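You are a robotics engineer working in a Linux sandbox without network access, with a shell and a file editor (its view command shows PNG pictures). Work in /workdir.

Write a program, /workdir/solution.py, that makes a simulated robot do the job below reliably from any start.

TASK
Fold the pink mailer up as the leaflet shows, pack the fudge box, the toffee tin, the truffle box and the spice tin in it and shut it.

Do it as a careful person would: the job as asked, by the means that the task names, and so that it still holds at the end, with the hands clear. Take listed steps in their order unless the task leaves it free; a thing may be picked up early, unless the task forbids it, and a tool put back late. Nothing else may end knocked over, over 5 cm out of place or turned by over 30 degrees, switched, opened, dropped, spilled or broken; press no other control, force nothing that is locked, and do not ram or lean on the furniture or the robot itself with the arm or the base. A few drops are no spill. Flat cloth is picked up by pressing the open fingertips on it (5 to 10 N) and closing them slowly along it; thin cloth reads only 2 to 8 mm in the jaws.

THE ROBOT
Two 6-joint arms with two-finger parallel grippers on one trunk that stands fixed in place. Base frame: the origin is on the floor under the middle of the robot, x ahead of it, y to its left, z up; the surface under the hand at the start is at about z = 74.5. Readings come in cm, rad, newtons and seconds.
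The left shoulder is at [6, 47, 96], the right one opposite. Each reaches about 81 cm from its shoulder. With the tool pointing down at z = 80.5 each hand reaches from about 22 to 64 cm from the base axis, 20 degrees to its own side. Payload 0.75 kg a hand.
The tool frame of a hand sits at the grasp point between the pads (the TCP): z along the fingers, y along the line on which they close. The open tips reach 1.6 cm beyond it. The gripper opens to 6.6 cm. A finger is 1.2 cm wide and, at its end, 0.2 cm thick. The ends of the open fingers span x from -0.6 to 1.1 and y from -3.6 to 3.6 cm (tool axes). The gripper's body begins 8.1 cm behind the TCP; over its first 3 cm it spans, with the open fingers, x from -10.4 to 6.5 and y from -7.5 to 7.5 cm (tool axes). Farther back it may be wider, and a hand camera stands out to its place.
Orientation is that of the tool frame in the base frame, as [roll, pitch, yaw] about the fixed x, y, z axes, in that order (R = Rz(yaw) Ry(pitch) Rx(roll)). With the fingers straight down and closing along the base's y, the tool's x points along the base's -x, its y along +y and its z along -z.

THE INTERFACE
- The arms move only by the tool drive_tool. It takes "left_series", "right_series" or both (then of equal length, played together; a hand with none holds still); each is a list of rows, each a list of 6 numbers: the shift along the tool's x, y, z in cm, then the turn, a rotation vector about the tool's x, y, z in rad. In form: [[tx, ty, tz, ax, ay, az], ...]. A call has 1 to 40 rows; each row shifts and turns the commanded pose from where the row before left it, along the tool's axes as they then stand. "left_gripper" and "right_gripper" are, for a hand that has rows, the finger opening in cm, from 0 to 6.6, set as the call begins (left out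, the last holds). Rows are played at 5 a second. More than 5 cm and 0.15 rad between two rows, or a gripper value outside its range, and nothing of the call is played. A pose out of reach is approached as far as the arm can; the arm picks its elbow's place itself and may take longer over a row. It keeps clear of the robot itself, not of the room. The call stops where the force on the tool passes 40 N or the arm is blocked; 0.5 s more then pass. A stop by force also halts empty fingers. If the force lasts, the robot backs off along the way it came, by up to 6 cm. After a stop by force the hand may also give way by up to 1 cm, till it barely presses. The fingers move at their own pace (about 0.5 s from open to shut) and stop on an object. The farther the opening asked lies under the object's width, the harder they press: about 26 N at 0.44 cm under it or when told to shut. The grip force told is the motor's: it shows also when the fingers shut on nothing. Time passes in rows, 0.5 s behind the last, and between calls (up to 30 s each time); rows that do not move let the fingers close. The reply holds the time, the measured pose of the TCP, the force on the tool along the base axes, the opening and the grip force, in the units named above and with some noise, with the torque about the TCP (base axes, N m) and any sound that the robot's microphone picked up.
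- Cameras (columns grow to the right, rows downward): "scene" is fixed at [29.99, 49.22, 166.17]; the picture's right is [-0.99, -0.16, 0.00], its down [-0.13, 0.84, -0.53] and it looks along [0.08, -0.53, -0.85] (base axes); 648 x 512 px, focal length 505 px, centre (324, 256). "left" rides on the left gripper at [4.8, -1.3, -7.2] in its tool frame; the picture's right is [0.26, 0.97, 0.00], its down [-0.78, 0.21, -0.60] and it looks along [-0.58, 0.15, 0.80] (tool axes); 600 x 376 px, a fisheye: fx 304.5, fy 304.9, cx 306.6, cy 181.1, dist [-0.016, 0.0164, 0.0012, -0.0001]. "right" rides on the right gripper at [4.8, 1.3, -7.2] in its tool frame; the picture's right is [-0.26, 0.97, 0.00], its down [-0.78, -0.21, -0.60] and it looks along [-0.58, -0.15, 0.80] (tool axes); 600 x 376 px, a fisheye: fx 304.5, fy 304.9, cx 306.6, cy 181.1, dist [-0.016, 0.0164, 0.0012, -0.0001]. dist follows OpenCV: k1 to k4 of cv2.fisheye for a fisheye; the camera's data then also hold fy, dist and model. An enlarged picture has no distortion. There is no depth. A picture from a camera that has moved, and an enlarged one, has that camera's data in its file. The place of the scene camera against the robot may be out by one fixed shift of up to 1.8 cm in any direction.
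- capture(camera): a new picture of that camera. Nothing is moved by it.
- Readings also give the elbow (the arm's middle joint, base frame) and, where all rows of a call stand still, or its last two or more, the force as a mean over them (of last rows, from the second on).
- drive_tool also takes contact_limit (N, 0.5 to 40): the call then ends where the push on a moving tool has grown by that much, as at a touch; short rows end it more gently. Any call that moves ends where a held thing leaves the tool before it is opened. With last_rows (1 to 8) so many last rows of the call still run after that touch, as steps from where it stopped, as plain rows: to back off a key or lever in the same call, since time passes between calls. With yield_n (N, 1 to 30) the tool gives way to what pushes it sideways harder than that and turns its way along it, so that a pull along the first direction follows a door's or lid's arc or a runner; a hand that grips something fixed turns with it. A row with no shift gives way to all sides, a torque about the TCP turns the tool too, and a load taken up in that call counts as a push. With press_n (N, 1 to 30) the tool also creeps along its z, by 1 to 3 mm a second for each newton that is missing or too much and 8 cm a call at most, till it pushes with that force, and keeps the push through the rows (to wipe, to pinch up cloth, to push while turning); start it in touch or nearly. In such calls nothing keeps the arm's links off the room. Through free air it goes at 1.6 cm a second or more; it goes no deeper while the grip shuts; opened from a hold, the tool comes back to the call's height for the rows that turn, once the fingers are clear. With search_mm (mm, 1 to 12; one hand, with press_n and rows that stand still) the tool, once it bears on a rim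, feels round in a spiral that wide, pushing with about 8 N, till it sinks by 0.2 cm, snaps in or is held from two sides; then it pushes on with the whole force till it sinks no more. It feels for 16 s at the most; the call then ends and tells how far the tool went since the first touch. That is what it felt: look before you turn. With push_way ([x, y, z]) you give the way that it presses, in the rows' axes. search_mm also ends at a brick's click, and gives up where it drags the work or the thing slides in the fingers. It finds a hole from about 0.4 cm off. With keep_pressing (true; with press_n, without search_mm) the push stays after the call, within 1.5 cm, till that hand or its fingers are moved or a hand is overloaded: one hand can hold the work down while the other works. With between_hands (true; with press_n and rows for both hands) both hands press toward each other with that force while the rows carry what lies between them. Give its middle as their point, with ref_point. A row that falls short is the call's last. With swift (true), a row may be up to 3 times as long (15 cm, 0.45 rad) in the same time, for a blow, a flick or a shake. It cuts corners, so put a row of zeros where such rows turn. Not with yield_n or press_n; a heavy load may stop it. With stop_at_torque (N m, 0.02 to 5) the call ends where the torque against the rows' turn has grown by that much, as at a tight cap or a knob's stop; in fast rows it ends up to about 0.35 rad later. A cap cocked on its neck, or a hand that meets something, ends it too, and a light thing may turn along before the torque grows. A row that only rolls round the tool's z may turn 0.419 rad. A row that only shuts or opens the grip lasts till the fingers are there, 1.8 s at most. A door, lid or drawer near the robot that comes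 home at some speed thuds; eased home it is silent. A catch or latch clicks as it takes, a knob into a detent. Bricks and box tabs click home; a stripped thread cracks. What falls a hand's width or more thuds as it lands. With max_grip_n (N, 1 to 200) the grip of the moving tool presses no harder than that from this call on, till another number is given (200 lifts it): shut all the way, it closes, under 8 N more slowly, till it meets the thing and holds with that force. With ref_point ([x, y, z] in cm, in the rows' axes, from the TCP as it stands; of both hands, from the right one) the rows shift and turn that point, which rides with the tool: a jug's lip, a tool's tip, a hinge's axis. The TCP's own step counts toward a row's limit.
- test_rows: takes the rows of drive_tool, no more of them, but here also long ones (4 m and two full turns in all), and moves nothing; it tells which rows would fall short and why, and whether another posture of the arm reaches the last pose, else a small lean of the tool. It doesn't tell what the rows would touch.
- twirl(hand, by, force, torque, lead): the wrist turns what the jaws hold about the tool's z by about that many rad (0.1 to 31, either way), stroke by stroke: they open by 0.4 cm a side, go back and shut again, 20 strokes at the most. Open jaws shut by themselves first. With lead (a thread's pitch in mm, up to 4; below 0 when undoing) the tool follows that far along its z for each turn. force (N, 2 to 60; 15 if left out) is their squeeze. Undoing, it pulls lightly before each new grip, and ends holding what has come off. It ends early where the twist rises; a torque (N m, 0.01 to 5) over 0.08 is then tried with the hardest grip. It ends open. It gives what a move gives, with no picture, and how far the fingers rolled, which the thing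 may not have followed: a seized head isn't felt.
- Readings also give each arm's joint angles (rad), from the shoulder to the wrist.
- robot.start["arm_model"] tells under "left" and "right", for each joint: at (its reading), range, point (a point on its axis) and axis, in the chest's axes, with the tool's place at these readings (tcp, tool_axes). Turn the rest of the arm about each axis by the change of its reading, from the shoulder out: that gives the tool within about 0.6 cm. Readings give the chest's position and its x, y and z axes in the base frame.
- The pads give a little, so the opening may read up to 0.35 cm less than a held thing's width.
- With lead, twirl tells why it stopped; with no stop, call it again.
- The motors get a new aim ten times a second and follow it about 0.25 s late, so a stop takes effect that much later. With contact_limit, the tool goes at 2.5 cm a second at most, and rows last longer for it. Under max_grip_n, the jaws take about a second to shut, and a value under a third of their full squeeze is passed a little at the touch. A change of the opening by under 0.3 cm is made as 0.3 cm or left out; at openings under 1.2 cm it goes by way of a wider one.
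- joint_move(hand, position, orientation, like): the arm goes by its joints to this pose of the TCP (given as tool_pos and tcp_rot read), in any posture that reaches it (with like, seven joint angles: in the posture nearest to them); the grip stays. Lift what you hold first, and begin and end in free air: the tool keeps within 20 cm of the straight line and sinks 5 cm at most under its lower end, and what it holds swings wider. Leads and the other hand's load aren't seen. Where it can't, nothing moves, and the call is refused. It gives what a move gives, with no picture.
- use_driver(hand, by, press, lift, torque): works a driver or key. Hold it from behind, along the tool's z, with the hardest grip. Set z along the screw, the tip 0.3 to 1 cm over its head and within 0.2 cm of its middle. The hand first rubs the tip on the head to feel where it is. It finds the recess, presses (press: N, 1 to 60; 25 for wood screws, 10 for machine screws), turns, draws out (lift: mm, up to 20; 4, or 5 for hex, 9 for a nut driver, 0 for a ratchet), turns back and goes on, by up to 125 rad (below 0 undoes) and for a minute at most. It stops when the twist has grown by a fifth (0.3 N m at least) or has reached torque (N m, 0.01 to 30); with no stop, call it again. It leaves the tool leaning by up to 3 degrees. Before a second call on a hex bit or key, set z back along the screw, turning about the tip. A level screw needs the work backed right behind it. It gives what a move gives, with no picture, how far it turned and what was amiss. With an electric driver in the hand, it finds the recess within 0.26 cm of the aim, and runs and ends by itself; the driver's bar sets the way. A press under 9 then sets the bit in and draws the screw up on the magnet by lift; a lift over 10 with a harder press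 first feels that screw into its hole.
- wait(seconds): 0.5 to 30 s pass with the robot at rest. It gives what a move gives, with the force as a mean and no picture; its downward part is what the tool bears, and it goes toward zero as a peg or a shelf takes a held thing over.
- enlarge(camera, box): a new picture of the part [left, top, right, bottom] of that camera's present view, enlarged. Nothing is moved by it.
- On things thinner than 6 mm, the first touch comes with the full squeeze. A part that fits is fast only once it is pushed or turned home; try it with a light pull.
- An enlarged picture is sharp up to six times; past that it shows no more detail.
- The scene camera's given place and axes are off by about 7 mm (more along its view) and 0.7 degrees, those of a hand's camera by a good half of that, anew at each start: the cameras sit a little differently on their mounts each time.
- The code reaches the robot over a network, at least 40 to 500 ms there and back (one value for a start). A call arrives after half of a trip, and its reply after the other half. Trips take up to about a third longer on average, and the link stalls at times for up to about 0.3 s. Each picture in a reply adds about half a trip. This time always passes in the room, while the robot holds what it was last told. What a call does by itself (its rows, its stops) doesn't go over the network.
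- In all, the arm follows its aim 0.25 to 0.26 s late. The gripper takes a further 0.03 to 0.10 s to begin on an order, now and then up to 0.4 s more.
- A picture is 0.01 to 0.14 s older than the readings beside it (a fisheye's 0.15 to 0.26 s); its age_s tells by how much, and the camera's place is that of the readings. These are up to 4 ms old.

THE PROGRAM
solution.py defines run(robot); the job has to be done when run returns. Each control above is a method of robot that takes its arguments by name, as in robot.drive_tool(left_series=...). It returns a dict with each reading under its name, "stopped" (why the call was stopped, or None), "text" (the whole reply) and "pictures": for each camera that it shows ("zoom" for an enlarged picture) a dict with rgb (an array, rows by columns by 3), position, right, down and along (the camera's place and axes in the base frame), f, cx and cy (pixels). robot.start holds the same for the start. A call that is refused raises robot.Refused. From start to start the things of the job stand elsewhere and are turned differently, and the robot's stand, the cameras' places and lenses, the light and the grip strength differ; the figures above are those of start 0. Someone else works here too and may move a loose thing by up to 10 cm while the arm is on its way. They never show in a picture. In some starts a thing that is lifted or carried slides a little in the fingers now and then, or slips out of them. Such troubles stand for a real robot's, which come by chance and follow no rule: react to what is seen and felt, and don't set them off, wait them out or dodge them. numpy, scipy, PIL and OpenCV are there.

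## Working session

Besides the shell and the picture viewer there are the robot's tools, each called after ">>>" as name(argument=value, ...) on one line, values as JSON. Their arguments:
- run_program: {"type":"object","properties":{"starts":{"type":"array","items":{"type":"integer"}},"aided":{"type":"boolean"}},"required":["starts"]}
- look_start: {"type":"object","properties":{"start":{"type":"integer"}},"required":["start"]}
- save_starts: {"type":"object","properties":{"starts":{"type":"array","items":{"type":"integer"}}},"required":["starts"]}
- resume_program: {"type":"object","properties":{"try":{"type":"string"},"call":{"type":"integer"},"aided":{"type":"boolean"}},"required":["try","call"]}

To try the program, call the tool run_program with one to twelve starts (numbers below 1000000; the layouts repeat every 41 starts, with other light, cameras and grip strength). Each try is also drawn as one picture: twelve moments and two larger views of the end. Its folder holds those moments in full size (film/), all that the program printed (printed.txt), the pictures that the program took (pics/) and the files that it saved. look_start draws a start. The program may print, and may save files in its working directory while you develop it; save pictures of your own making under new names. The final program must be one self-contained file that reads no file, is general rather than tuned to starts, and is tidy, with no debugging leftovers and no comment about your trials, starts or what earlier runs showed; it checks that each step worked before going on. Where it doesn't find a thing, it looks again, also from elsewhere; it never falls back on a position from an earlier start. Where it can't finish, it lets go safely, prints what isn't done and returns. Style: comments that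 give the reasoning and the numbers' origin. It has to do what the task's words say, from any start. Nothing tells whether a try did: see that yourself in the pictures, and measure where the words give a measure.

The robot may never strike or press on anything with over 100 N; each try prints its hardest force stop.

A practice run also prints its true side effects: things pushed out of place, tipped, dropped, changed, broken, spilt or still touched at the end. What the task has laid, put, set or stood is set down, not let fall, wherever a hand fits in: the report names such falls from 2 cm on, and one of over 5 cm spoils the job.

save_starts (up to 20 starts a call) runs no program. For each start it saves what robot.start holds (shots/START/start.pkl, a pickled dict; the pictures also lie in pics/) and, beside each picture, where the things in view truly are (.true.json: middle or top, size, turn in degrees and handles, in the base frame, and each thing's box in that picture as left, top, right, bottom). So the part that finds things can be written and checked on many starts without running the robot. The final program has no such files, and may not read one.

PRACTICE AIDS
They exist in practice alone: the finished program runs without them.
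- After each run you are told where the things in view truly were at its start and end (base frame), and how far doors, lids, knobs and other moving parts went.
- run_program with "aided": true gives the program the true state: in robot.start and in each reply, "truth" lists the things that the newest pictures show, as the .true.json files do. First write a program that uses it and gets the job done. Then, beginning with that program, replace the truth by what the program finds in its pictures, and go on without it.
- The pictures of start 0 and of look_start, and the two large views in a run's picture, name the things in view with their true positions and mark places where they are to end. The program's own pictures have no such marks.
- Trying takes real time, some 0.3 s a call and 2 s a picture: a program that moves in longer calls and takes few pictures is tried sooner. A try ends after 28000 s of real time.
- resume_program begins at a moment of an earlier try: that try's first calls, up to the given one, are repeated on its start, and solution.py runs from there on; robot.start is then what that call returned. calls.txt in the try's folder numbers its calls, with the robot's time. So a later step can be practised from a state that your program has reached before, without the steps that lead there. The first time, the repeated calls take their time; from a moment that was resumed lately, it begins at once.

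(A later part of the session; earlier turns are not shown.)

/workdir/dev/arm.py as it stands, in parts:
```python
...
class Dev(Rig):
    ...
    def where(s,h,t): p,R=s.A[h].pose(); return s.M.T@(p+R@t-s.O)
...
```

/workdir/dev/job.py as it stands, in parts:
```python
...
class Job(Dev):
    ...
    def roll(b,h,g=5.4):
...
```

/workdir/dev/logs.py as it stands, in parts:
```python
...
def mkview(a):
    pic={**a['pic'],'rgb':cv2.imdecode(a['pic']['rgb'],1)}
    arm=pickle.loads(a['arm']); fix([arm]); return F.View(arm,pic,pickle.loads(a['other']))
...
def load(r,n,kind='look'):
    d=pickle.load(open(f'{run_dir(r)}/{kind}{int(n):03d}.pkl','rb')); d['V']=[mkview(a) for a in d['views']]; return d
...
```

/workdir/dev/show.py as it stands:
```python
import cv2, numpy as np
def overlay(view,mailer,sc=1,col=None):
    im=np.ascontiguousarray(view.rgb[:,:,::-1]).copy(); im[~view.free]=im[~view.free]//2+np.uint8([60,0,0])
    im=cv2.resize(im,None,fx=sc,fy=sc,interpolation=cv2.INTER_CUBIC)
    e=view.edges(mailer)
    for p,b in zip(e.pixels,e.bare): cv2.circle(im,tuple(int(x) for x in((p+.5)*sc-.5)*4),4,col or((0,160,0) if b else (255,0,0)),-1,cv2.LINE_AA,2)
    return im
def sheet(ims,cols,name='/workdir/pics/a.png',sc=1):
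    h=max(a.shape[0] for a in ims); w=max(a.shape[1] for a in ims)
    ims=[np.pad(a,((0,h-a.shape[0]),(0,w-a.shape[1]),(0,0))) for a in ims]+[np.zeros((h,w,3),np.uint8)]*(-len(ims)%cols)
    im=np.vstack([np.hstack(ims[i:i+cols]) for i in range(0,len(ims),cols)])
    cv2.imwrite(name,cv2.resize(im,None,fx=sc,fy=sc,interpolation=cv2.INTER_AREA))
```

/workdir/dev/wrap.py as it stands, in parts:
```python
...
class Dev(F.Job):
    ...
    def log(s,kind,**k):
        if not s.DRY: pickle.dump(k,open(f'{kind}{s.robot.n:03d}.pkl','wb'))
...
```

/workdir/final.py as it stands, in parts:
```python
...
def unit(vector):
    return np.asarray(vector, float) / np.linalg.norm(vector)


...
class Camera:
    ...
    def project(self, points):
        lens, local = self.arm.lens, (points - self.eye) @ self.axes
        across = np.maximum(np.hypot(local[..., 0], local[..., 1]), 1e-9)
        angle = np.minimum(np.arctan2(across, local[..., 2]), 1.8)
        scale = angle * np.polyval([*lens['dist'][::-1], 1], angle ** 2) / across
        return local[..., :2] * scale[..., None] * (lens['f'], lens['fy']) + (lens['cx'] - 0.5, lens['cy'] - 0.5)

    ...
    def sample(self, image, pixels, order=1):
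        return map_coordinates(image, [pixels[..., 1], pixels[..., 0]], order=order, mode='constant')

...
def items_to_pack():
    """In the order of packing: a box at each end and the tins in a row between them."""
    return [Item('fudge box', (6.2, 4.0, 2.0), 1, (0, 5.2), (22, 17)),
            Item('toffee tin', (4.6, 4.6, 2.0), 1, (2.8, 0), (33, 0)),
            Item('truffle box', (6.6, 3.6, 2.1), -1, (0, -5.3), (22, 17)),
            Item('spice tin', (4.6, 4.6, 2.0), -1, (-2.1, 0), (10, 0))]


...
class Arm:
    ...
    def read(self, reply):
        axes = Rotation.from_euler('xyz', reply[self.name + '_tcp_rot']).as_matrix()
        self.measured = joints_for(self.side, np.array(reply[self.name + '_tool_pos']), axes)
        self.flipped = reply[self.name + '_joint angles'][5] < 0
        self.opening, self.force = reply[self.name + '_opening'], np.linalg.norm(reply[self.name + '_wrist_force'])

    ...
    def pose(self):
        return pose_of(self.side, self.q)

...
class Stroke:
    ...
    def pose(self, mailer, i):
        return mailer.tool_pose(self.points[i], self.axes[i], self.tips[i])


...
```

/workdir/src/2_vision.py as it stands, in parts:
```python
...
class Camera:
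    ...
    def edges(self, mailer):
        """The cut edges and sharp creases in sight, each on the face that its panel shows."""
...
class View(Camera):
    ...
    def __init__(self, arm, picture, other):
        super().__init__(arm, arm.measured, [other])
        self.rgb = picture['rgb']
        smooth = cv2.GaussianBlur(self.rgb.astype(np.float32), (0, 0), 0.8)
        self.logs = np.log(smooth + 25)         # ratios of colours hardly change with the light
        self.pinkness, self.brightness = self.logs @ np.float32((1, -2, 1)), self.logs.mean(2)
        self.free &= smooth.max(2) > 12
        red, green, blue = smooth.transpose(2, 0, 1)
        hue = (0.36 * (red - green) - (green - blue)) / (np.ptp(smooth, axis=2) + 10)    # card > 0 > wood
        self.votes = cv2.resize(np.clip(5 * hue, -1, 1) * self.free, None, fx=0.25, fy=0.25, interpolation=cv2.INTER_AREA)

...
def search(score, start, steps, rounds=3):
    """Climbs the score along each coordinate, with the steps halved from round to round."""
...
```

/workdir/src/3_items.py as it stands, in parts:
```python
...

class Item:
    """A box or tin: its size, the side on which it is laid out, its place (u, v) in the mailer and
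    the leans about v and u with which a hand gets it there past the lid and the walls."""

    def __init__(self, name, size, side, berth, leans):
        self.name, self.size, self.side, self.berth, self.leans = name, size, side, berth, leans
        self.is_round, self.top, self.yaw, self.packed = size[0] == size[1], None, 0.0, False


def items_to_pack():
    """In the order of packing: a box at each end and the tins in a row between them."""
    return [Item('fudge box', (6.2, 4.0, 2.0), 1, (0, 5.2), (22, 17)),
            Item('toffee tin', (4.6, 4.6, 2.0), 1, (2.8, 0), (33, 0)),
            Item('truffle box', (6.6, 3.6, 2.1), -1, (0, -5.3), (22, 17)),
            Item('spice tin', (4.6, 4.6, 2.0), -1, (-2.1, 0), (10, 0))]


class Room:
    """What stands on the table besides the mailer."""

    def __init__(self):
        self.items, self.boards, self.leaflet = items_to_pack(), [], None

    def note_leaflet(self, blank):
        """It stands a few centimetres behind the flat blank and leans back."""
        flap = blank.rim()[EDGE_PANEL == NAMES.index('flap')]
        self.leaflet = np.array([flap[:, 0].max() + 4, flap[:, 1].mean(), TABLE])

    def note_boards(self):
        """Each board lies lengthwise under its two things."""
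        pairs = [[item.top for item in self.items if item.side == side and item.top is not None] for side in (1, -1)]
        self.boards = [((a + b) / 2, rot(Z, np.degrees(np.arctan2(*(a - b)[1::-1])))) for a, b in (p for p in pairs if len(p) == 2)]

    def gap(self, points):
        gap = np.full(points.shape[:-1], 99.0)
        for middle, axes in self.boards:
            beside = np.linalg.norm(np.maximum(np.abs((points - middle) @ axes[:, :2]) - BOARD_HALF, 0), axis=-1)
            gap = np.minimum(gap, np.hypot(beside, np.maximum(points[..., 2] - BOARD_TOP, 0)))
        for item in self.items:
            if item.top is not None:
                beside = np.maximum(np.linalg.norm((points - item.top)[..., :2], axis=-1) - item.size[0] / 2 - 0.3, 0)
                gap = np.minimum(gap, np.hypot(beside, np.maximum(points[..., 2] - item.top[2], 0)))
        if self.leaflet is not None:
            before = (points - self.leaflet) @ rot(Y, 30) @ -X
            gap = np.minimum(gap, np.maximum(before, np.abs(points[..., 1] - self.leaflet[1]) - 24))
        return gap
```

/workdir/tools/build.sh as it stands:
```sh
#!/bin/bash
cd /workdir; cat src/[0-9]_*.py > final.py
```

>>> resume_program(try="126_start5", call=416, aided=true)

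```text
start 5: the program ran to its end; ended at 1105 s after 48 calls; force stops 0; side effects: none; picture: runs/127_start5/film.png
truly, at the start (base frame, cm): pink mailer middle [33.4, -2.4, 74.6], turned -93.0 degrees; fudge box middle [41.5, 40.4, 76.3], turned 143.0 degrees; pink mailer inside top [33.8, -2.4, 74.8], turned -93.0 degrees; toffee tin middle [35.6, 33.6, 76.3], turned 132.0 degrees; truffle box middle [34.4, -45.9, 76.3], turned 6.0 degrees; spice tin middle [34.0, -36.9, 76.3], turned -5.0 degrees; pink mailer left outer wall middle [34.2, 9.8, 74.6], turned to -0.0 degrees (shut 90.0, open 0.0); pink mailer left wall top middle [34.4, 13.1, 74.6], turned to 0.0 degrees (shut 90.0, open 0.0); pink mailer left inner wall middle [34.6, 16.2, 74.6], turned to 0.0 degrees (shut 90.0, open 0.0); pink mailer left front ear middle [25.7, 9.6, 74.6], turned to -0.0 degrees (shut 90.0, open 0.0); pink mailer left back ear middle [42.5, 8.6, 74.6], turned to 0.0 degrees (shut 90.0, open 0.0); pink mailer right inner wall middle [32.3, -21.0, 74.6], turned to 0.0 degrees (shut 90.0, open 0.0); pink mailer right wall top middle [32.5, -17.8, 74.6], turned to 0.0 degrees (shut 90.0, open 0.0); pink mailer front wall middle [24.9, -1.9, 74.6], turned to 0.0 degrees (shut 90.0, open 0.0); pink mailer back wall middle [42.0, -2.9, 74.6], turned to -0.0 degrees (shut 90.0, open 0.0); pink mailer right outer wall middle [32.7, -14.6, 74.6], turned to -0.0 degrees (shut 90.0, open 0.0)
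truly, at the end (base frame, cm): pink mailer middle [35.7, -0.3, 74.6], turned -85.0 degrees; pink mailer right wall top middle [36.4, -9.3, 80.5], turned to 90.4 degrees (shut 90.0, open 0.0); pink mailer left wall top middle [34.9, 8.6, 80.4], turned to 91.7 degrees (shut 90.0, open 0.0); pink mailer right lid wing middle [36.4, -8.6, 78.1], turned to 88.9 degrees (shut 90.0, open 0.0); pink mailer right outer wall middle [36.4, -9.7, 77.6], turned to 89.5 degrees (shut 90.0, open 0.0); pink mailer right inner wall middle [36.4, -9.0, 77.6], turned to 88.9 degrees (shut 90.0, open 0.0); pink mailer lid middle [35.7, -0.3, 80.2], turned to 91.2 degrees (shut 90.0, open 0.0); pink mailer left lid wing middle [35.0, 7.9, 78.1], turned to 88.9 degrees (shut 90.0, open 0.0); pink mailer left inner wall middle [35.0, 8.3, 77.6], turned to 87.6 degrees (shut 90.0, open 0.0); pink mailer left outer wall middle [34.9, 9.0, 77.6], turned to 89.5 degrees (shut 90.0, open 0.0); pink mailer back wall middle [41.2, 0.1, 77.6], turned to 91.2 degrees (shut 90.0, open 0.0); pink mailer front wall middle [30.0, -0.8, 77.5], turned to 89.2 degrees (shut 90.0, open 0.0); pink mailer tuck flap middle [30.3, -0.8, 77.4], turned to 88.3 degrees (shut 90.0, open 0.0); mailer leaflet middle [77.0, 0.6, 87.8], turned -71.0 degrees; first sweets board middle [38.6, 37.0, 74.9], turned 139.0 degrees; second sweets board middle [34.2, -41.4, 74.9], turned 2.0 degrees
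truly, parts that move: pink mailer left outer wall turns from 90 (shut) to 0 (open) degrees: -0 at the start, -0 to 89.9 on the way, 89.5 at the end; pink mailer left wall top turns from 90 (shut) to 0 (open) degrees: 0 at the start, 0 to 92.1 on the way, 91.7 at the end; pink mailer left inner wall turns from 90 (shut) to 0 (open) degrees: 0 at the start, 0 to 87.6 on the way, 87.6 at the end; pink mailer left front ear turns from 90 (shut) to 0 (open) degrees: -0 at the start, -0 to 89.5 on the way, 89.5 at the end; pink mailer left back ear turns from 90 (shut) to 0 (open) degrees: 0 at the start, 0 to 89.5 on the way, 89.5 at the end; pink mailer right inner wall turns from 90 (shut) to 0 (open) degrees: 0 at the start, 0 to 88.9 on the way, 88.9 at the end; pink mailer right wall top turns from 90 (shut) to 0 (open) degrees: 0 at the start, 0 to 90.5 on the way, 90.4 at the end; pink mailer front wall turns from 90 (shut) to 0 (open) degrees: 0 at the start, 0 to 90 on the way, 89.2 at the end
resumed 416 0.017 shut [37.2,-0.0,364] front=94 back=89 LO=88 LT=93 LI=84 LB=91 LF=91 LW=57 RO=90 RT=90 RI=88 RB=98 RF=90 RW=58
     419 follow l[-5.6  2.9  4.2]g3.5 [37.1,0.0,363] front=90 LI=88
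     421 follow l[-5.5  2.9  4.2]g0.2 [37.2,0.1,364] front=90 LI=88
    ? right card 0.6@8/37 fixed 7.1@16/30 joint 3.0@6/5 other 2.4@8/0 hold [-5.7  3.3  3.5] [2.2]
     424 follow r[ 6.2 -4.1 19.4]g4.0 [37.2,0.1,364] front=90 flap=-1 LI=88 RW=60
     426 follow r[ 6.2 -4.1 19.2]g0.2 [37.2,0.1,364] front=90 LI=88 RW=60
     428 follow r[ 0.2 -4.1 17.1]g0.2 [37.1,0.0,363] front=90 lid=15 flap=60 LI=88 LW=29
     430 follow r[-5.  -6.1 18.2]g3.0 [37.1,0.0,363] front=90 flap=61 LI=88 LW=44
     432 let_go l[-5.5  2.6  4.2]g3.5 [37.5,0.0,362] front=90 flap=61 LI=88 LW=44
fold_flap 0 r2.8:  436 t1040 [37.5,0.0,362] flap=61 LW=44 | 0.63  
     440 follow l[ 1.1  9.4 12.7]g3.4 r[ 1.4 -9.5 13. ]g3.4 [35.5,-0.4,361] lid=48 LW=88 RW=88
lead_wings_in 1 l0.1 r0.1:  443 t1064 [35.5,-0.4,361] lid=48 LW=88 RW=88 | 0.61  
     446 follow l[6.6 1.6 2.8]g0.0 [35.5,-0.4,361] LI=88
     448 follow r[-1.1 -2.7 10.5]g6.6 l[6.3 1.5 2.8]g0.0 [35.5,-0.5,363] front=90 flap=114 LI=88
     450 follow r[-3.1 -2.4  6.7]g4.6 l[6.6 1.6 2.9]g0.0 [35.6,-0.3,364] front=90 lid=84 flap=95
     453 follow l[9.6 3.8 4.5]g0.0 [35.7,-0.3,365] front=90 lid=84 flap=95 LI=88
tuck_flap 2 r0.5:  457 t1091 [35.7,-0.3,365] lid=84 flap=95 | 0.62  VIS flap=86/95
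     460 follow r[-3.9 -2.1  5.7]g0.0 [35.7,-0.3,365] lid=91 flap=88
press_lid 3:  464 t1105 [35.7,-0.3,365] lid=91 flap=88 | 0.59  VIS lid=86/91 LW=77/89 RW=77/89
END 464 1104.6
```

View /workdir/runs/127_start5/film.png

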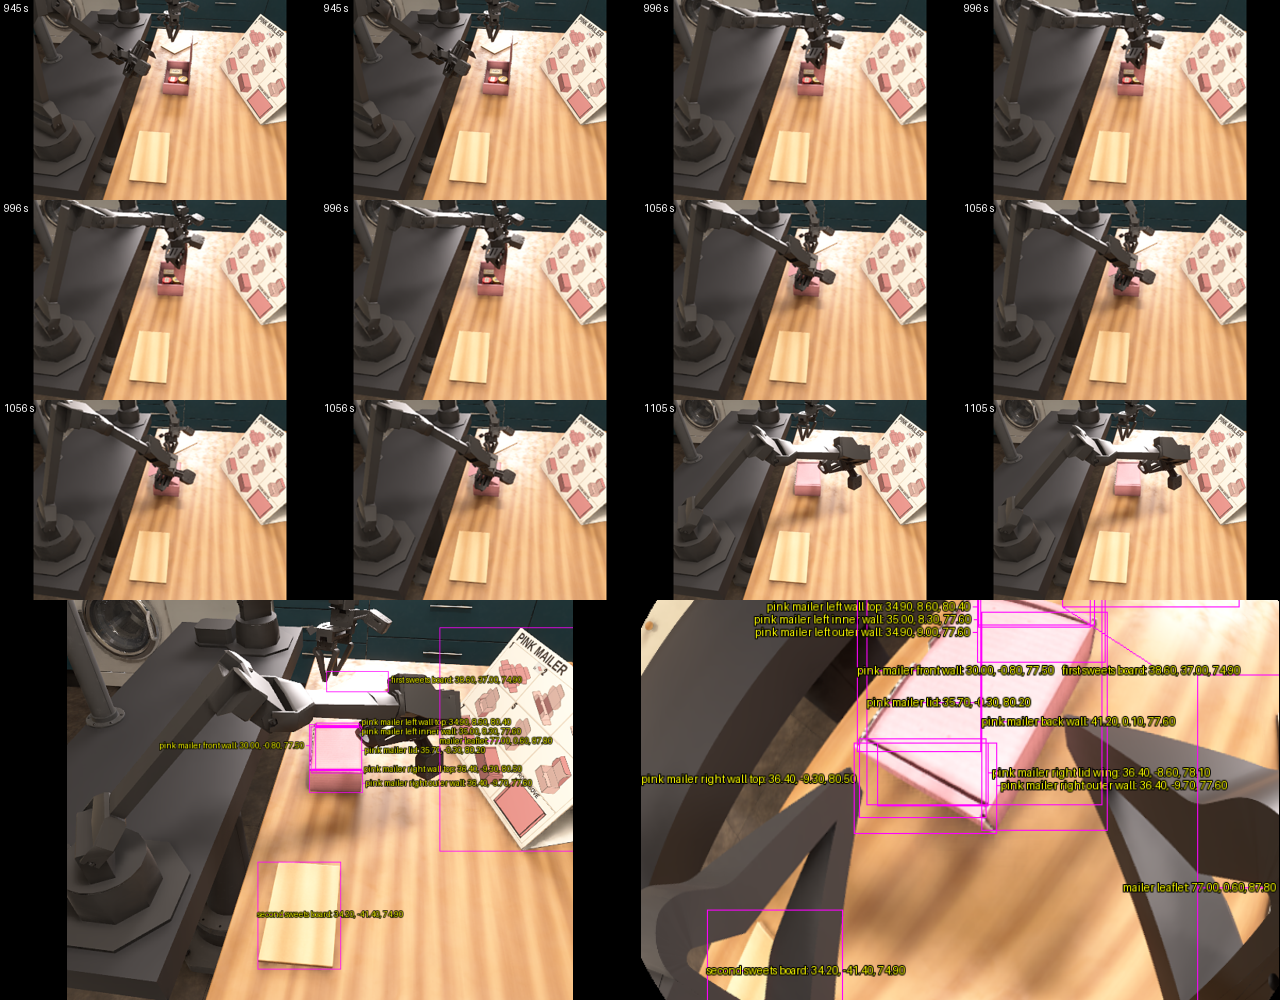

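```bash
cd /workdir
ls runs/*/survey*.pkl runs/*/item*.pkl; cat dev/logs.py; ls shots; cat runs/125_start3/printed.txt | cut -c1-220
```

```text
runs/109_start5/survey028.pkl
runs/124_start5/item335.pkl
runs/124_start5/item350.pkl
runs/124_start5/item364.pkl
runs/124_start5/item379.pkl
runs/125_start12/survey025.pkl
runs/125_start3/survey027.pkl
from wrap import *
from show import *
import glob
def mkview(a):
    pic={**a['pic'],'rgb':cv2.imdecode(a['pic']['rgb'],1)}
    arm=pickle.loads(a['arm']); fix([arm]); return F.View(arm,pic,pickle.loads(a['other']))
def run_dir(r): return sorted(glob.glob(f'/workdir/runs/{"" if r=="last" else r}*'))[-1]
def load(r,n,kind='look'):
    d=pickle.load(open(f'{run_dir(r)}/{kind}{int(n):03d}.pkl','rb')); d['V']=[mkview(a) for a in d['views']]; return d
if __name__=='__main__':
    ims=[]
    for n in sys.argv[3:]:
        d=load(sys.argv[1],n); m,f,_=F.interpret(d['V'],d['before'],d['hopes'],d['errors'],False); print(n,fmt(m),round(f,2),'| truth',fmt(d['truth']))
        ims+=[overlay(v,m) for v in d['V']]
    sheet(ims,2,sc=float(sys.argv[2]))
0
1
10
11
12
13
14
15
16
17
18
19
2
3
4
5
6
7
8
9
calibrated 21 37.5 [ 34.9   2.5 -14.7] [35.2,2.4,-15] 
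   [ 0.3 -0.3  0.4 -0.7  0.6 -1.1] [ 0.  -0.   0.2] lag [[-3, -12, -5, 0, -4, -8], [1, 21, 6, 6, 5, -1]]
   [-0.2 -0.3  0.5  1.7 -0.5 -3.9] [0.2 0.5 0.1] lag [[-3, -11, -5, 8, 0, -6], [0, 21, 6, 8, 9, -3]]
pry 0 l1.9 l0.5 r1.3 r0.6:  47 t87 [35.1,2.4,-15] RW=22 | 0.66  VIS RW=10/22
tilt 1 l1.8 l0.5 r1.3:  60 t122 [34.6,2.7,-16] back=50 RW=-3 | 0.67  
drag 0:  67 t142 [35.7,0.4,-3]  | 0.78  
pry 0 l0.4 l0.2 r0.5 r0.2:  87 t187 [35.8,0.4,-3] LF=28 | 0.71  
tilt 1 l0.4 r0.5 r0.3:  99 t218 [35.8,0.4,-3] front=10 | 0.72  
bend_front_plan 2 l0.6 r0.7:  107 t246 [36.1,0.5,-5] front=46 | 0.73  
fold_ear 0 l0.5:  115 t272 [36.1,0.4,-5] LB=81 | 0.73 [-0.5  0.3 -0.7] 
fold_ear 0 l0.4:  123 t297 [36.2,0.4,-5] front=38 LF=80 | 0.40  
 126 t303 [36.2,0.4,-5] front=38 LF=80 | 0.41  
fold_ear 0 r0.5:  134 t332 [36.2,0.5,-5] RB=78 | 0.68  
fold_ear 0 r0.8:  142 t357 [36.4,0.7,-5] RF=81 | 0.39  
 145 t364 [36.4,0.7,-5] RF=81 | 0.40  
 148 t373 [36.4,0.7,-5] RF=81 | 0.40  
lift_side 0 l0.2:  168 t419 [36.4,0.7,-6] LT=9 | 0.71 [-0.6  0.3 -0. ] 
 171 t423 [36.4,0.7,-6] LT=9 | 0.73 [-0.6  0.3  0. ] 
lift_side 1 l0.5:  179 t452 [36.5,0.5,-6] LO=54 LT=13 | 0.70 [-0.5  0.2  0. ] 
 182 t457 [36.5,0.5,-6] LO=54 LT=13 | 0.72 [-0.5  0.2  0. ] 
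lift_side 0 r0.2:  202 t502 [36.5,0.7,-6] LT=13 LI=4 | 0.64 [-0.5  0.1 -0.6] 
 205 t512 [36.5,0.7,-6] LT=13 LI=4 | 0.66  
   NOTE 220 ['stopped in row 5 (right hand): the held thing left the tool; the commanded pose is now the measured ']
lift_side 1 r0.2:  226 t561 [36.5,0.7,-6] LT=13 LI=4 RT=12 | 0.61  
 229 t566 [36.5,0.7,-6] LT=13 LI=4 RT=12 | 0.62  
lift_side 2 r0.5:  237 t594 [36.7,0.9,-6] LT=13 LI=4 RO=53 RT=18 | 0.60 [-0.5  0.1  0.4] VIS RT=7/18 RI=18/5
turn 0:  247 t625 [34.0,-1.2,-175] front=46 back=48 RW=3 | 0.65  VIS RW=-3/3
 254 t650 [25.5,-0.7,-178] LF=86 RF=86 | 0.65  VIS LF=75/86 RF=81/86
   NOTE 262 ['stopped in row 3 (right hand): the held thing left the tool; the commanded pose is now the measured ']
 268 t684 [23.2,-0.6,-180 TILT1] LO=60 LT=37 LI=66 LB=87 RB=86 | 0.63  VIS LO=54/60 LT=85/37 LI=13/66 LB=81/87 RB=80/86
turn 0 r0.3:  275 t702 [32.2,-1.0,-179 TILT2] front=51 back=48 LO=55 LB=81 LF=80 RB=78 | 0.14 [ -3.1   1.7 -32.5] VIS front=31/51 back=94/48 LB=87/81 LF=87/80 RB=89/78
 281 t724 [25.0,-0.1,-179] LF=86 | 0.59  
   NOTE 287 ['stopped in row 16 (right hand): the force on the tool passed its limit at 40 N (the readings are fro']
lock_at_slab 1 r0.3: Trying again: stopped in row 16 (right hand): the force on the tool passed its limit at 40 N (the readings are from after the stop); the commanded pose is now the measured one
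 298 t763 [32.1,0.1,-176] front=52 back=55 | 0.63  VIS back=49/55
 304 t784 [25.0,-0.5,-179] LF=86 | 0.59  
   NOTE 310 ['stopped in row 16 (right hand): the force on the tool passed its limit at 40 N (the readings are fro']
lock_at_slab 2 r0.3: Trying again: stopped in row 16 (right hand): the force on the tool passed its limit at 40 N (the readings are from after the stop); the commanded pose is now the measured one
 321 t822 [32.4,0.7,-173] front=52 back=55 | 0.64  VIS LT=23/36 LI=83/66
 327 t842 [25.1,-0.3,-179] LF=86 | 0.58  
   NOTE 334 ['stopped in row 2 (right hand): the force on the tool passed its limit at 42 N (the readings are from']
lock_at_slab 3 r0.3: Trying again: stopped in row 2 (right hand): the force on the tool passed its limit at 42 N (the readings are from after the stop); the commanded pose is now the measured one
 345 t881 [32.3,0.2,-174] front=57 back=55 | 0.70  VIS back=50/55 LT=4/36 LI=101/66
 351 t901 [25.3,-0.6,-178] LF=86 | 0.59  VIS LF=78/86
   NOTE 358 ['stopped in row 1 (right hand): the force on the tool passed its limit at 41 N (the readings are from']
lock_at_slab 4 r0.3: Trying again: stopped in row 1 (right hand): the force on the tool passed its limit at 41 N (the readings are from after the stop); the commanded pose is now the measured one
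 369 t939 [31.7,0.1,-173] front=52 back=50 LF=80 | 0.64  VIS LT=27/36 LI=80/66
GAVE UP the first side wall does not lock
```

```bash
cd /workdir; cat dev/show.py; cat > dev/itemshow.py <<'EOF'
from logs import *
ims=[]
for r,n,k in(('125_start12',25,'survey'),('125_start3',27,'survey'),('124',335,'item'),('124',350,'item'),('124',364,'item'),('124',379,'item')):
    d=load(r,n,k); ims+=[v.rgb for v in d['V']]
sheet(ims,3,sc=0.85)
EOF
tools/py dev/itemshow.py
```

```text
import cv2, numpy as np
def overlay(view,mailer,sc=1,col=None):
    im=np.ascontiguousarray(view.rgb[:,:,::-1]).copy(); im[~view.free]=im[~view.free]//2+np.uint8([60,0,0])
    im=cv2.resize(im,None,fx=sc,fy=sc,interpolation=cv2.INTER_CUBIC)
    e=view.edges(mailer)
    for p,b in zip(e.pixels,e.bare): cv2.circle(im,tuple(int(x) for x in((p+.5)*sc-.5)*4),4,col or((0,160,0) if b else (255,0,0)),-1,cv2.LINE_AA,2)
    return im
def sheet(ims,cols,name='/workdir/pics/a.png',sc=1):
    h=max(a.shape[0] for a in ims); w=max(a.shape[1] for a in ims)
    ims=[np.pad(a,((0,h-a.shape[0]),(0,w-a.shape[1]),(0,0))) for a in ims]+[np.zeros((h,w,3),np.uint8)]*(-len(ims)%cols)
    im=np.vstack([np.hstack(ims[i:i+cols]) for i in range(0,len(ims),cols)])
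    cv2.imwrite(name,cv2.resize(im,None,fx=sc,fy=sc,interpolation=cv2.INTER_AREA))
```

View /workdir/pics/a.png

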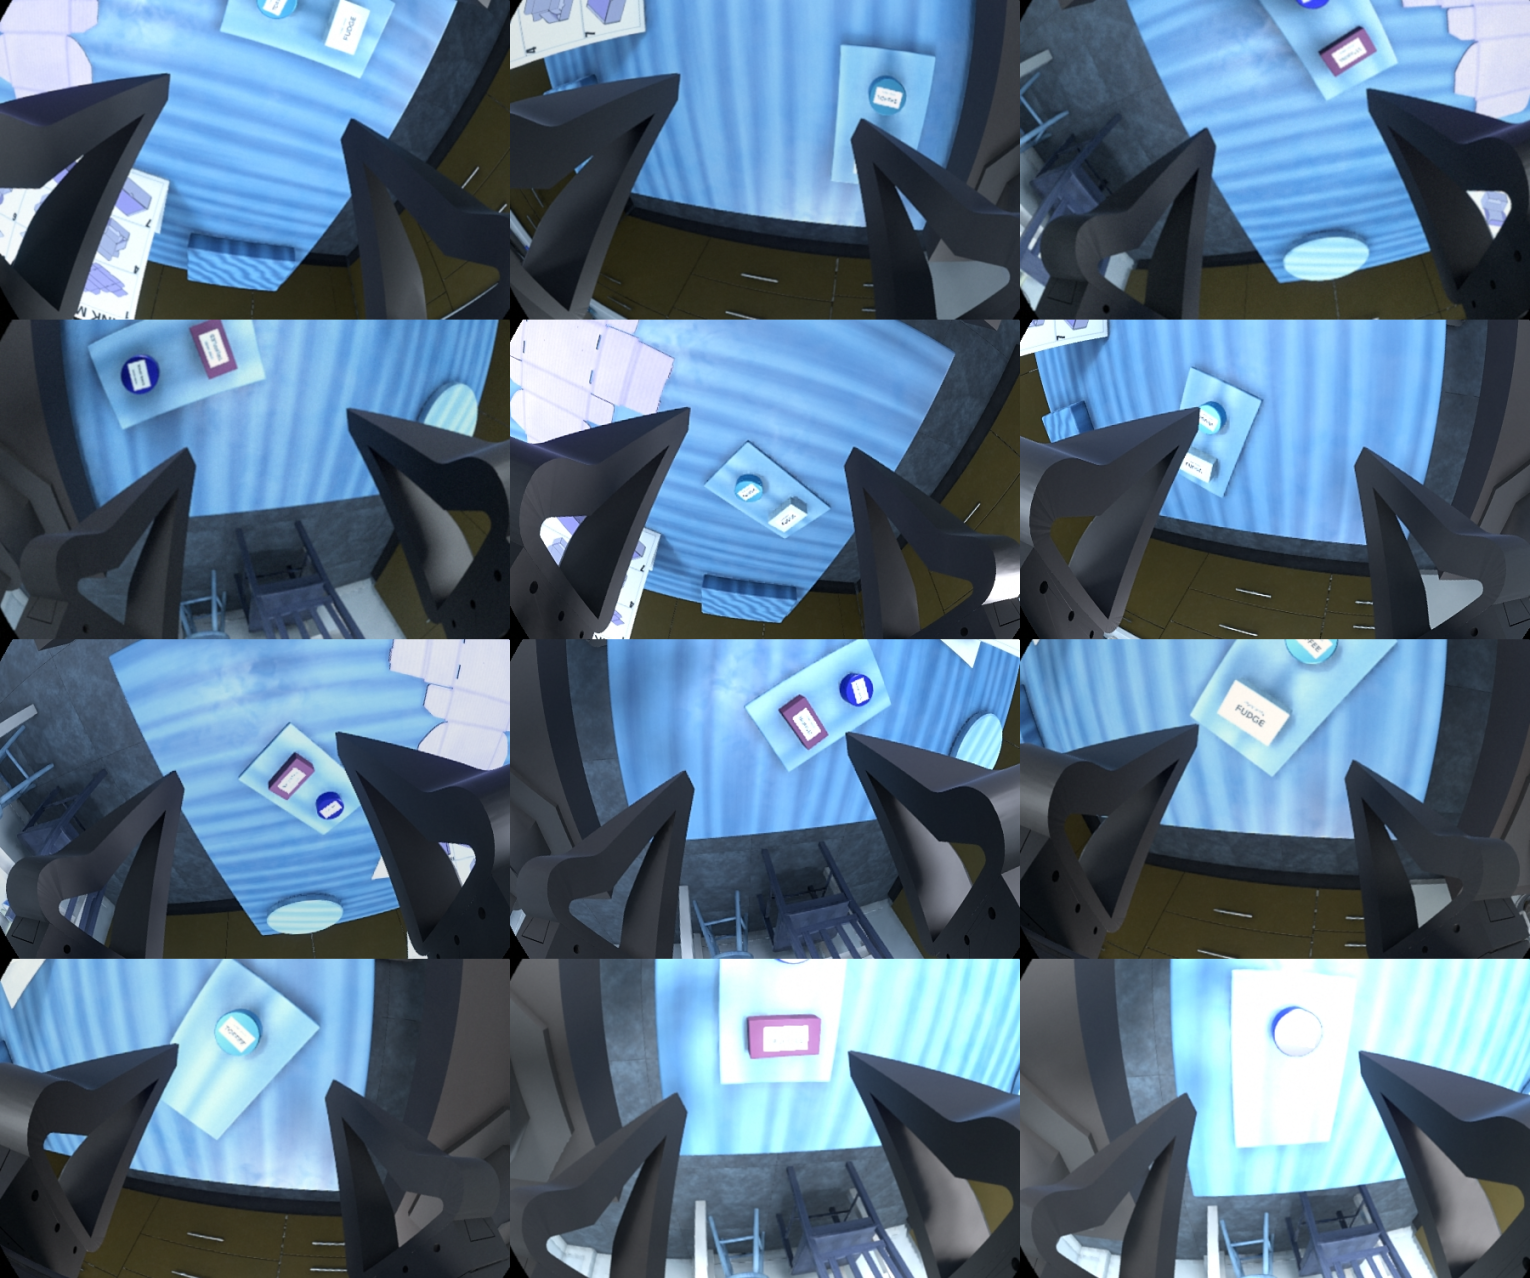

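```bash
cd /workdir; cat > dev/itemcol.py <<'EOF'
from logs import *
for r,n,k in(('125_start12',25,'survey'),('125_start3',27,'survey'),('124',335,'item'),('124',350,'item'),('124',364,'item'),('124',379,'item')):
    d=load(r,n,k); T={t['name']:t for t in d['truth']}
    for v in d['V']:
        g=np.stack(np.meshgrid(np.arange(24,58.),v.arm.side*np.arange(20,52.),[74.5]),-1).reshape(-1,3); px=v.project(g); ok=v.sample(v.free,px,0)
        col=lambda px:np.median(np.stack([v.sample(v.logs[...,c],px) for c in range(3)],-1),0)
        w=col(px[ok]); out=f'{v.arm.name[0]} wood {w[0]-w[1]:.2f} {w[1]-w[2]:.2f} {np.exp(w[1])-25:.0f}|'
        for it in F.items_to_pack():
            t=T.get(it.name)
            if not t: continue
            a=np.linspace(0,2*np.pi,40); c=np.c_[np.cos(a),np.sin(a)]
            ring=c*2.0 if it.is_round else c/np.abs(c).max(1)[:,None]*(np.array(it.size[:2])/2-.3)
            px=v.project(np.array(t['centre'])+Z+np.c_[ring,0*a]@F.rot(Z,t['yaw']).T)
            if v.sample(v.free,px,0).mean()>.9: x=col(px)-w; out+=f' {it.name[:6]} {x[0]-x[1]:.2f} {x[1]-x[2]:.2f} {x.mean():.2f}'
        print(out)
EOF
tools/py dev/itemcol.py
```

```text
l wood 0.24 0.35 193| fudge  -0.22 -0.27 0.23
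l wood 0.25 0.35 174| toffee 0.01 0.22 -0.26
r wood 0.24 0.33 187| truffl 0.11 -0.50 -0.23
r wood 0.24 0.33 175| truffl 0.01 -0.33 -0.22 spice  0.13 -0.01 -0.40
l wood 0.25 0.33 184| fudge  -0.23 -0.20 0.26 toffee -0.05 0.13 0.01
l wood 0.26 0.35 188| toffee -0.18 0.10 0.10
r wood 0.19 0.29 186| truffl 0.17 -0.51 -0.24 spice  0.28 0.02 -0.32
r wood 0.28 0.34 180| truffl 0.09 -0.58 -0.21 spice  0.29 -0.04 -0.20
l wood 0.19 0.29 191| fudge  -0.19 -0.26 0.23
l wood 0.17 0.28 199| toffee -0.06 0.16 -0.00
r wood 0.00 0.23 255| truffl 0.32 -0.50 -0.16
r wood 0.00 0.13 255| spice  0.04 -0.11 0.01
```

```bash
cd /workdir; python3 - <<'EOF'
s=open('/workdir/src/3_items.py').read()
a=s.index('class Item:'); b=s.index('class Room:')
s=s[:a]+'''class Item:
    """A box or tin: its size, its tint (log red/green and green/blue less the table's), the side on which it
    is laid out, its place (u, v) in the mailer and the leans about v and u that get a hand there."""

    def __init__(self, name, size, tint, side, berth, leans):
        self.name, self.size, self.tint, self.side, self.berth, self.leans = name, size, tint, side, berth, leans
        self.is_round, self.top, self.yaw, self.packed = size[0] == size[1], None, 0.0, False

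    def outline(self, yaw):
        """Points round the top, eight in each quarter, and the outward direction at each."""
        ways = np.radians(yaw + (np.arange(32) * 11.25 if self.is_round else np.repeat((0, 90, 180, 270), 8)))
        out = np.c_[np.cos(ways), np.sin(ways)]
        across, along = (np.repeat(np.tile(sizes, 2), 8)[:, None] / 2 for sizes in (self.size[:2], self.size[1::-1]))
        shifts = np.tile(np.linspace(-0.85, 0.85, 8), 4)[:, None] * (not self.is_round)
        return across * out + along * shifts * out[:, ::-1] * (-1, 1), out


def items_to_pack():
    """In the order of packing: a box at each end and the tins in a row between them."""
    return [Item('fudge box', (6.2, 4.0, 2.0), (-0.21, -0.25), 1, (0, 5.2), (22, 17)),
            Item('toffee tin', (4.6, 4.6, 2.0), (-0.04, 0.16), 1, (2.8, 0), (33, 0)),
            Item('truffle box', (6.6, 3.6, 2.1), (0.14, -0.5), -1, (0, -5.3), (22, 17)),
            Item('spice tin', (4.6, 4.6, 2.0), (0.26, -0.02), -1, (-2.1, 0), (10, 0))]


class Overview:
    """The views laid onto one level square, in which only what lies at its height comes out sharp."""

    CELL, WAYS = 0.2, np.radians(np.arange(0, 180, 15))

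    def __init__(self, views, middle, reach):
        steps = np.arange(-reach - 4, reach + 4, self.CELL)
        self.middle, self.reach, self.first = middle, reach, middle[:2] + steps[0]
        grid = middle + np.stack(np.meshgrid(steps, steps, [0], indexing='ij'), -1)[:, :, 0]
        cos, sin = (way(self.WAYS).astype(np.float32)[:, None, None, None] for way in (np.cos, np.sin))
        self.edges, self.tints, total = 0, [], 0.3
        for view in views:
            pixels = view.project(grid).astype(np.float32)
            logs, free = (cv2.remap(image, pixels, None, cv2.INTER_LINEAR) for image in (view.logs, np.float32(view.free)))
            free = cv2.erode(free, np.ones((5, 5))) * np.where(logs.min(2) > np.log(275), 0.2, 1)      # glare shows nothing
            colours = np.dstack([-np.diff(logs, axis=2), 0.6 * logs.mean(2)])
            along_x, along_y = (cv2.Sobel(colours, -1, 1 - i, i) for i in (1, 0))
            steep = np.linalg.norm(cos * along_x + sin * along_y, axis=3)
            strength = (steep - np.roll(steep, len(steep) // 2, 0)).clip(0) / 0.25
            self.edges, total = self.edges + free * strength / np.sqrt(1 + strength ** 2), total + free
            self.tints.append(np.where(free[..., None] > 0.5, colours[..., :2] - view.wood, 9))
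        self.edges /= total

    def find(self, item):
        """How well the best place fits the item's outline and tint, from 0 to 1, with its top and its yaw there."""
        tinted = np.exp(-((np.array(self.tints) - item.tint) ** 2).sum(-1).min(0) / 0.04)

        def fits(places, yaw, edges, order):
            points, out = item.outline(yaw)
            rim, within = (np.moveaxis(places[:, None] + points - inset * out - self.first, -1, 0) / self.CELL for inset in (0, 0.3))
            ways = np.broadcast_to(np.round(np.arctan2(out[:, 1], out[:, 0]) / self.WAYS[1]) % len(self.WAYS), rim[0].shape)
            quarters = map_coordinates(edges, [ways, *rim], order=order).reshape(-1, 4, 8).mean(2)
            return (quarters + 0.05).prod(1) ** 0.25 * (0.3 + 0.7 * map_coordinates(tinted, within, order=0).mean(1))

        steps = np.arange(-self.reach, self.reach, 0.4)
        places = self.middle[:2] + np.array(list(itertools.product(steps, steps)))
        near = cv2.blur(tinted, (23, 23))[tuple(np.int32((places - self.first) / self.CELL).T)]
        places, yaws = places[near >= np.quantile(near, 0.7)], [0] if item.is_round else range(0, 180, 9)
        widened = np.array([cv2.dilate(layer, np.ones((3, 3))) for layer in self.edges])
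        rough = np.array([fits(places, yaw, widened, 0) for yaw in yaws])
        turn, place = np.unravel_index(rough.argmax(), rough.shape)
        best = search(lambda pose: fits(pose[None, :2], pose[2], self.edges, 1)[0], (*places[place], yaws[turn]), (0.2, 0.2, 4 * (not item.is_round)))
        return fits(best[None, :2], best[2], self.edges, 1)[0], np.r_[best[:2], self.middle[2]], best[2]


'''+s[b:]
open('/workdir/src/3_items.py','w').write(s)
s=open('/workdir/src/2_vision.py').read()
s=s.replace('''        self.votes = cv2.resize(''','''        wooden = self.free & (hue < -0.1) & (smooth[..., 0] > 90)
        self.wood = np.median(np.r_[-np.diff(self.logs[wooden][::7]), [(0.24, 0.33)]], axis=0)
        self.votes = cv2.resize(''')
open('/workdir/src/2_vision.py','w').write(s)
EOF
tools/build.sh; cat > dev/itemtest.py <<'EOF'
from logs import *
for f in sorted(glob.glob('/workdir/runs/1[2-9]*/survey*.pkl')+glob.glob('/workdir/runs/1[2-9]*/item*.pkl')):
    if len(sys.argv)>1 and not any(a in f for a in sys.argv[1:]): continue
    d=pickle.load(open(f,'rb')); V=[mkview(a) for a in d['views']]; T={t['name']:t for t in d['truth']}; out=f[14:-4]; t0=time.time()
    for it in F.items_to_pack():
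        if d.get('name',it.name)!=it.name or it.name not in T: continue
        t=T[it.name]; c=np.array(t['centre']); W=[v for v in V if v.arm.side==it.side]
        o=F.Overview(W,np.array([42,35*it.side,77.3]),24) if 'survey' in f else F.Overview(W,np.r_[c[:2]+(2,-3),77.3],12)
        sc,top,yaw=o.find(it); o.edges[:,np.hypot(*(np.indices(o.edges.shape[1:])*.2+(o.first-c[:2])[:,None,None]))<4.2]=0
        out+=f' | {it.name[:3]} {sc:.2f}/{o.find(it)[0]:.2f} {top[:2]-c[:2]}'+('' if it.is_round else f" {(yaw-t['yaw']+90)%180-90:.0f}")
    print(out,f'{time.time()-t0:.1f}s',[v.wood.round(2).tolist() for v in V[:0]])
EOF
tools/py dev/itemtest.py
```

```text
124_start5/item335 | fud 0.75/0.15 [ 0.6 -0.2] -1 0.1s []
124_start5/item350 | tof 0.68/0.19 [ 0.6 -0.1] 0.0s []
124_start5/item364 | tru 0.66/0.11 [0.1 0.1] 0 0.1s []
124_start5/item379 | spi 0.24/0.14 [-0.3  0.5] 0.0s []
125_start12/survey025 | fud 0.54/0.28 [0.4 0.3] -1 | tof 0.26/0.22 [1.5 5.1] | tru 0.84/0.19 [0.1 0.3] 2 | spi 0.15/0.15 [-6.3 -1.2] 1.2s []
125_start3/survey027 | fud 0.78/0.27 [-0.4 -0. ] -1 | tof 0.23/0.23 [-0.1 11.5] | tru 0.81/0.18 [-0.2  0.3] 0 | spi 0.18/0.18 [-17.5  14.7] 1.2s []
```

```bash
cd /workdir; python3 - <<'EOF'
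s=open('/workdir/src/3_items.py').read()
s=s.replace('''        near = cv2.blur(tinted, (23, 23))[tuple(np.int32((places - self.first) / self.CELL).T)]
        places, yaws = places[near >= np.quantile(near, 0.7)], [0] if item.is_round else range(0, 180, 9)
''','''        yaws = [0] if item.is_round else range(0, 180, 9)
''')
open('/workdir/src/3_items.py','w').write(s)
EOF
tools/build.sh; tools/py dev/itemtest.py
```

```text
124_start5/item335 | fud 0.75/0.15 [ 0.6 -0.2] -1 0.3s []
124_start5/item350 | tof 0.68/0.19 [ 0.6 -0.1] 0.0s []
124_start5/item364 | tru 0.66/0.11 [0.1 0.1] 0 0.3s []
124_start5/item379 | spi 0.26/0.14 [-0.1 -0. ] 0.0s []
125_start12/survey025 | fud 0.54/0.28 [0.4 0.3] -1 | tof 0.68/0.18 [0.1 0.4] | tru 0.84/0.19 [0.1 0.3] 2 | spi 0.43/0.24 [0.4 0.8] 3.2s []
125_start3/survey027 | fud 0.78/0.27 [-0.4 -0. ] -1 | tof 0.66/0.23 [-0.3 -0. ] | tru 0.81/0.18 [-0.2  0.3] 0 | spi 0.51/0.23 [-0.   0.4] 3.1s []
```

```bash
cd /workdir; python3 - <<'EOF'
s=open('/workdir/src/3_items.py').read()
s=s.replace('''        tinted = np.exp(-((np.array(self.tints) - item.tint) ** 2).sum(-1).min(0) / 0.04)
''','''        way, tints = unit(item.tint), np.array(self.tints)
        tinted = (np.clip(2 * tints @ way / np.linalg.norm(item.tint) - 0.4, 0, 1) * np.exp(-(tints @ (way[1], -way[0])) ** 2 / 0.04)).max(0)
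''').replace("colours[..., :2] - view.wood, 9)","colours[..., :2] - view.wood, 0)")
open('/workdir/src/3_items.py','w').write(s)
EOF
tools/build.sh; tools/py dev/itemtest.py
```

```text
124_start5/item335 | fud 0.78/0.16 [ 0.5 -0.2] 0 0.3s []
124_start5/item350 | tof 0.70/0.09 [ 0.5 -0.1] 0.0s []
124_start5/item364 | tru 0.68/0.11 [0.1 0.2] -1 0.3s []
124_start5/item379 | spi 0.24/0.13 [-0.2  0. ] 0.0s []
125_start12/survey025 | fud 0.57/0.27 [0.4 0.3] -1 | tof 0.75/0.15 [0.1 0.4] | tru 0.87/0.20 [0.2 0.3] 0 | spi 0.77/0.23 [0.3 0.4] 3.1s []
125_start3/survey027 | fud 0.81/0.29 [-0.3 -0.1] 0 | tof 0.70/0.16 [-0.3 -0.1] | tru 0.84/0.21 [-0.1  0.3] -1 | spi 0.83/0.23 [-0.1  0.3] 3.1s []
```

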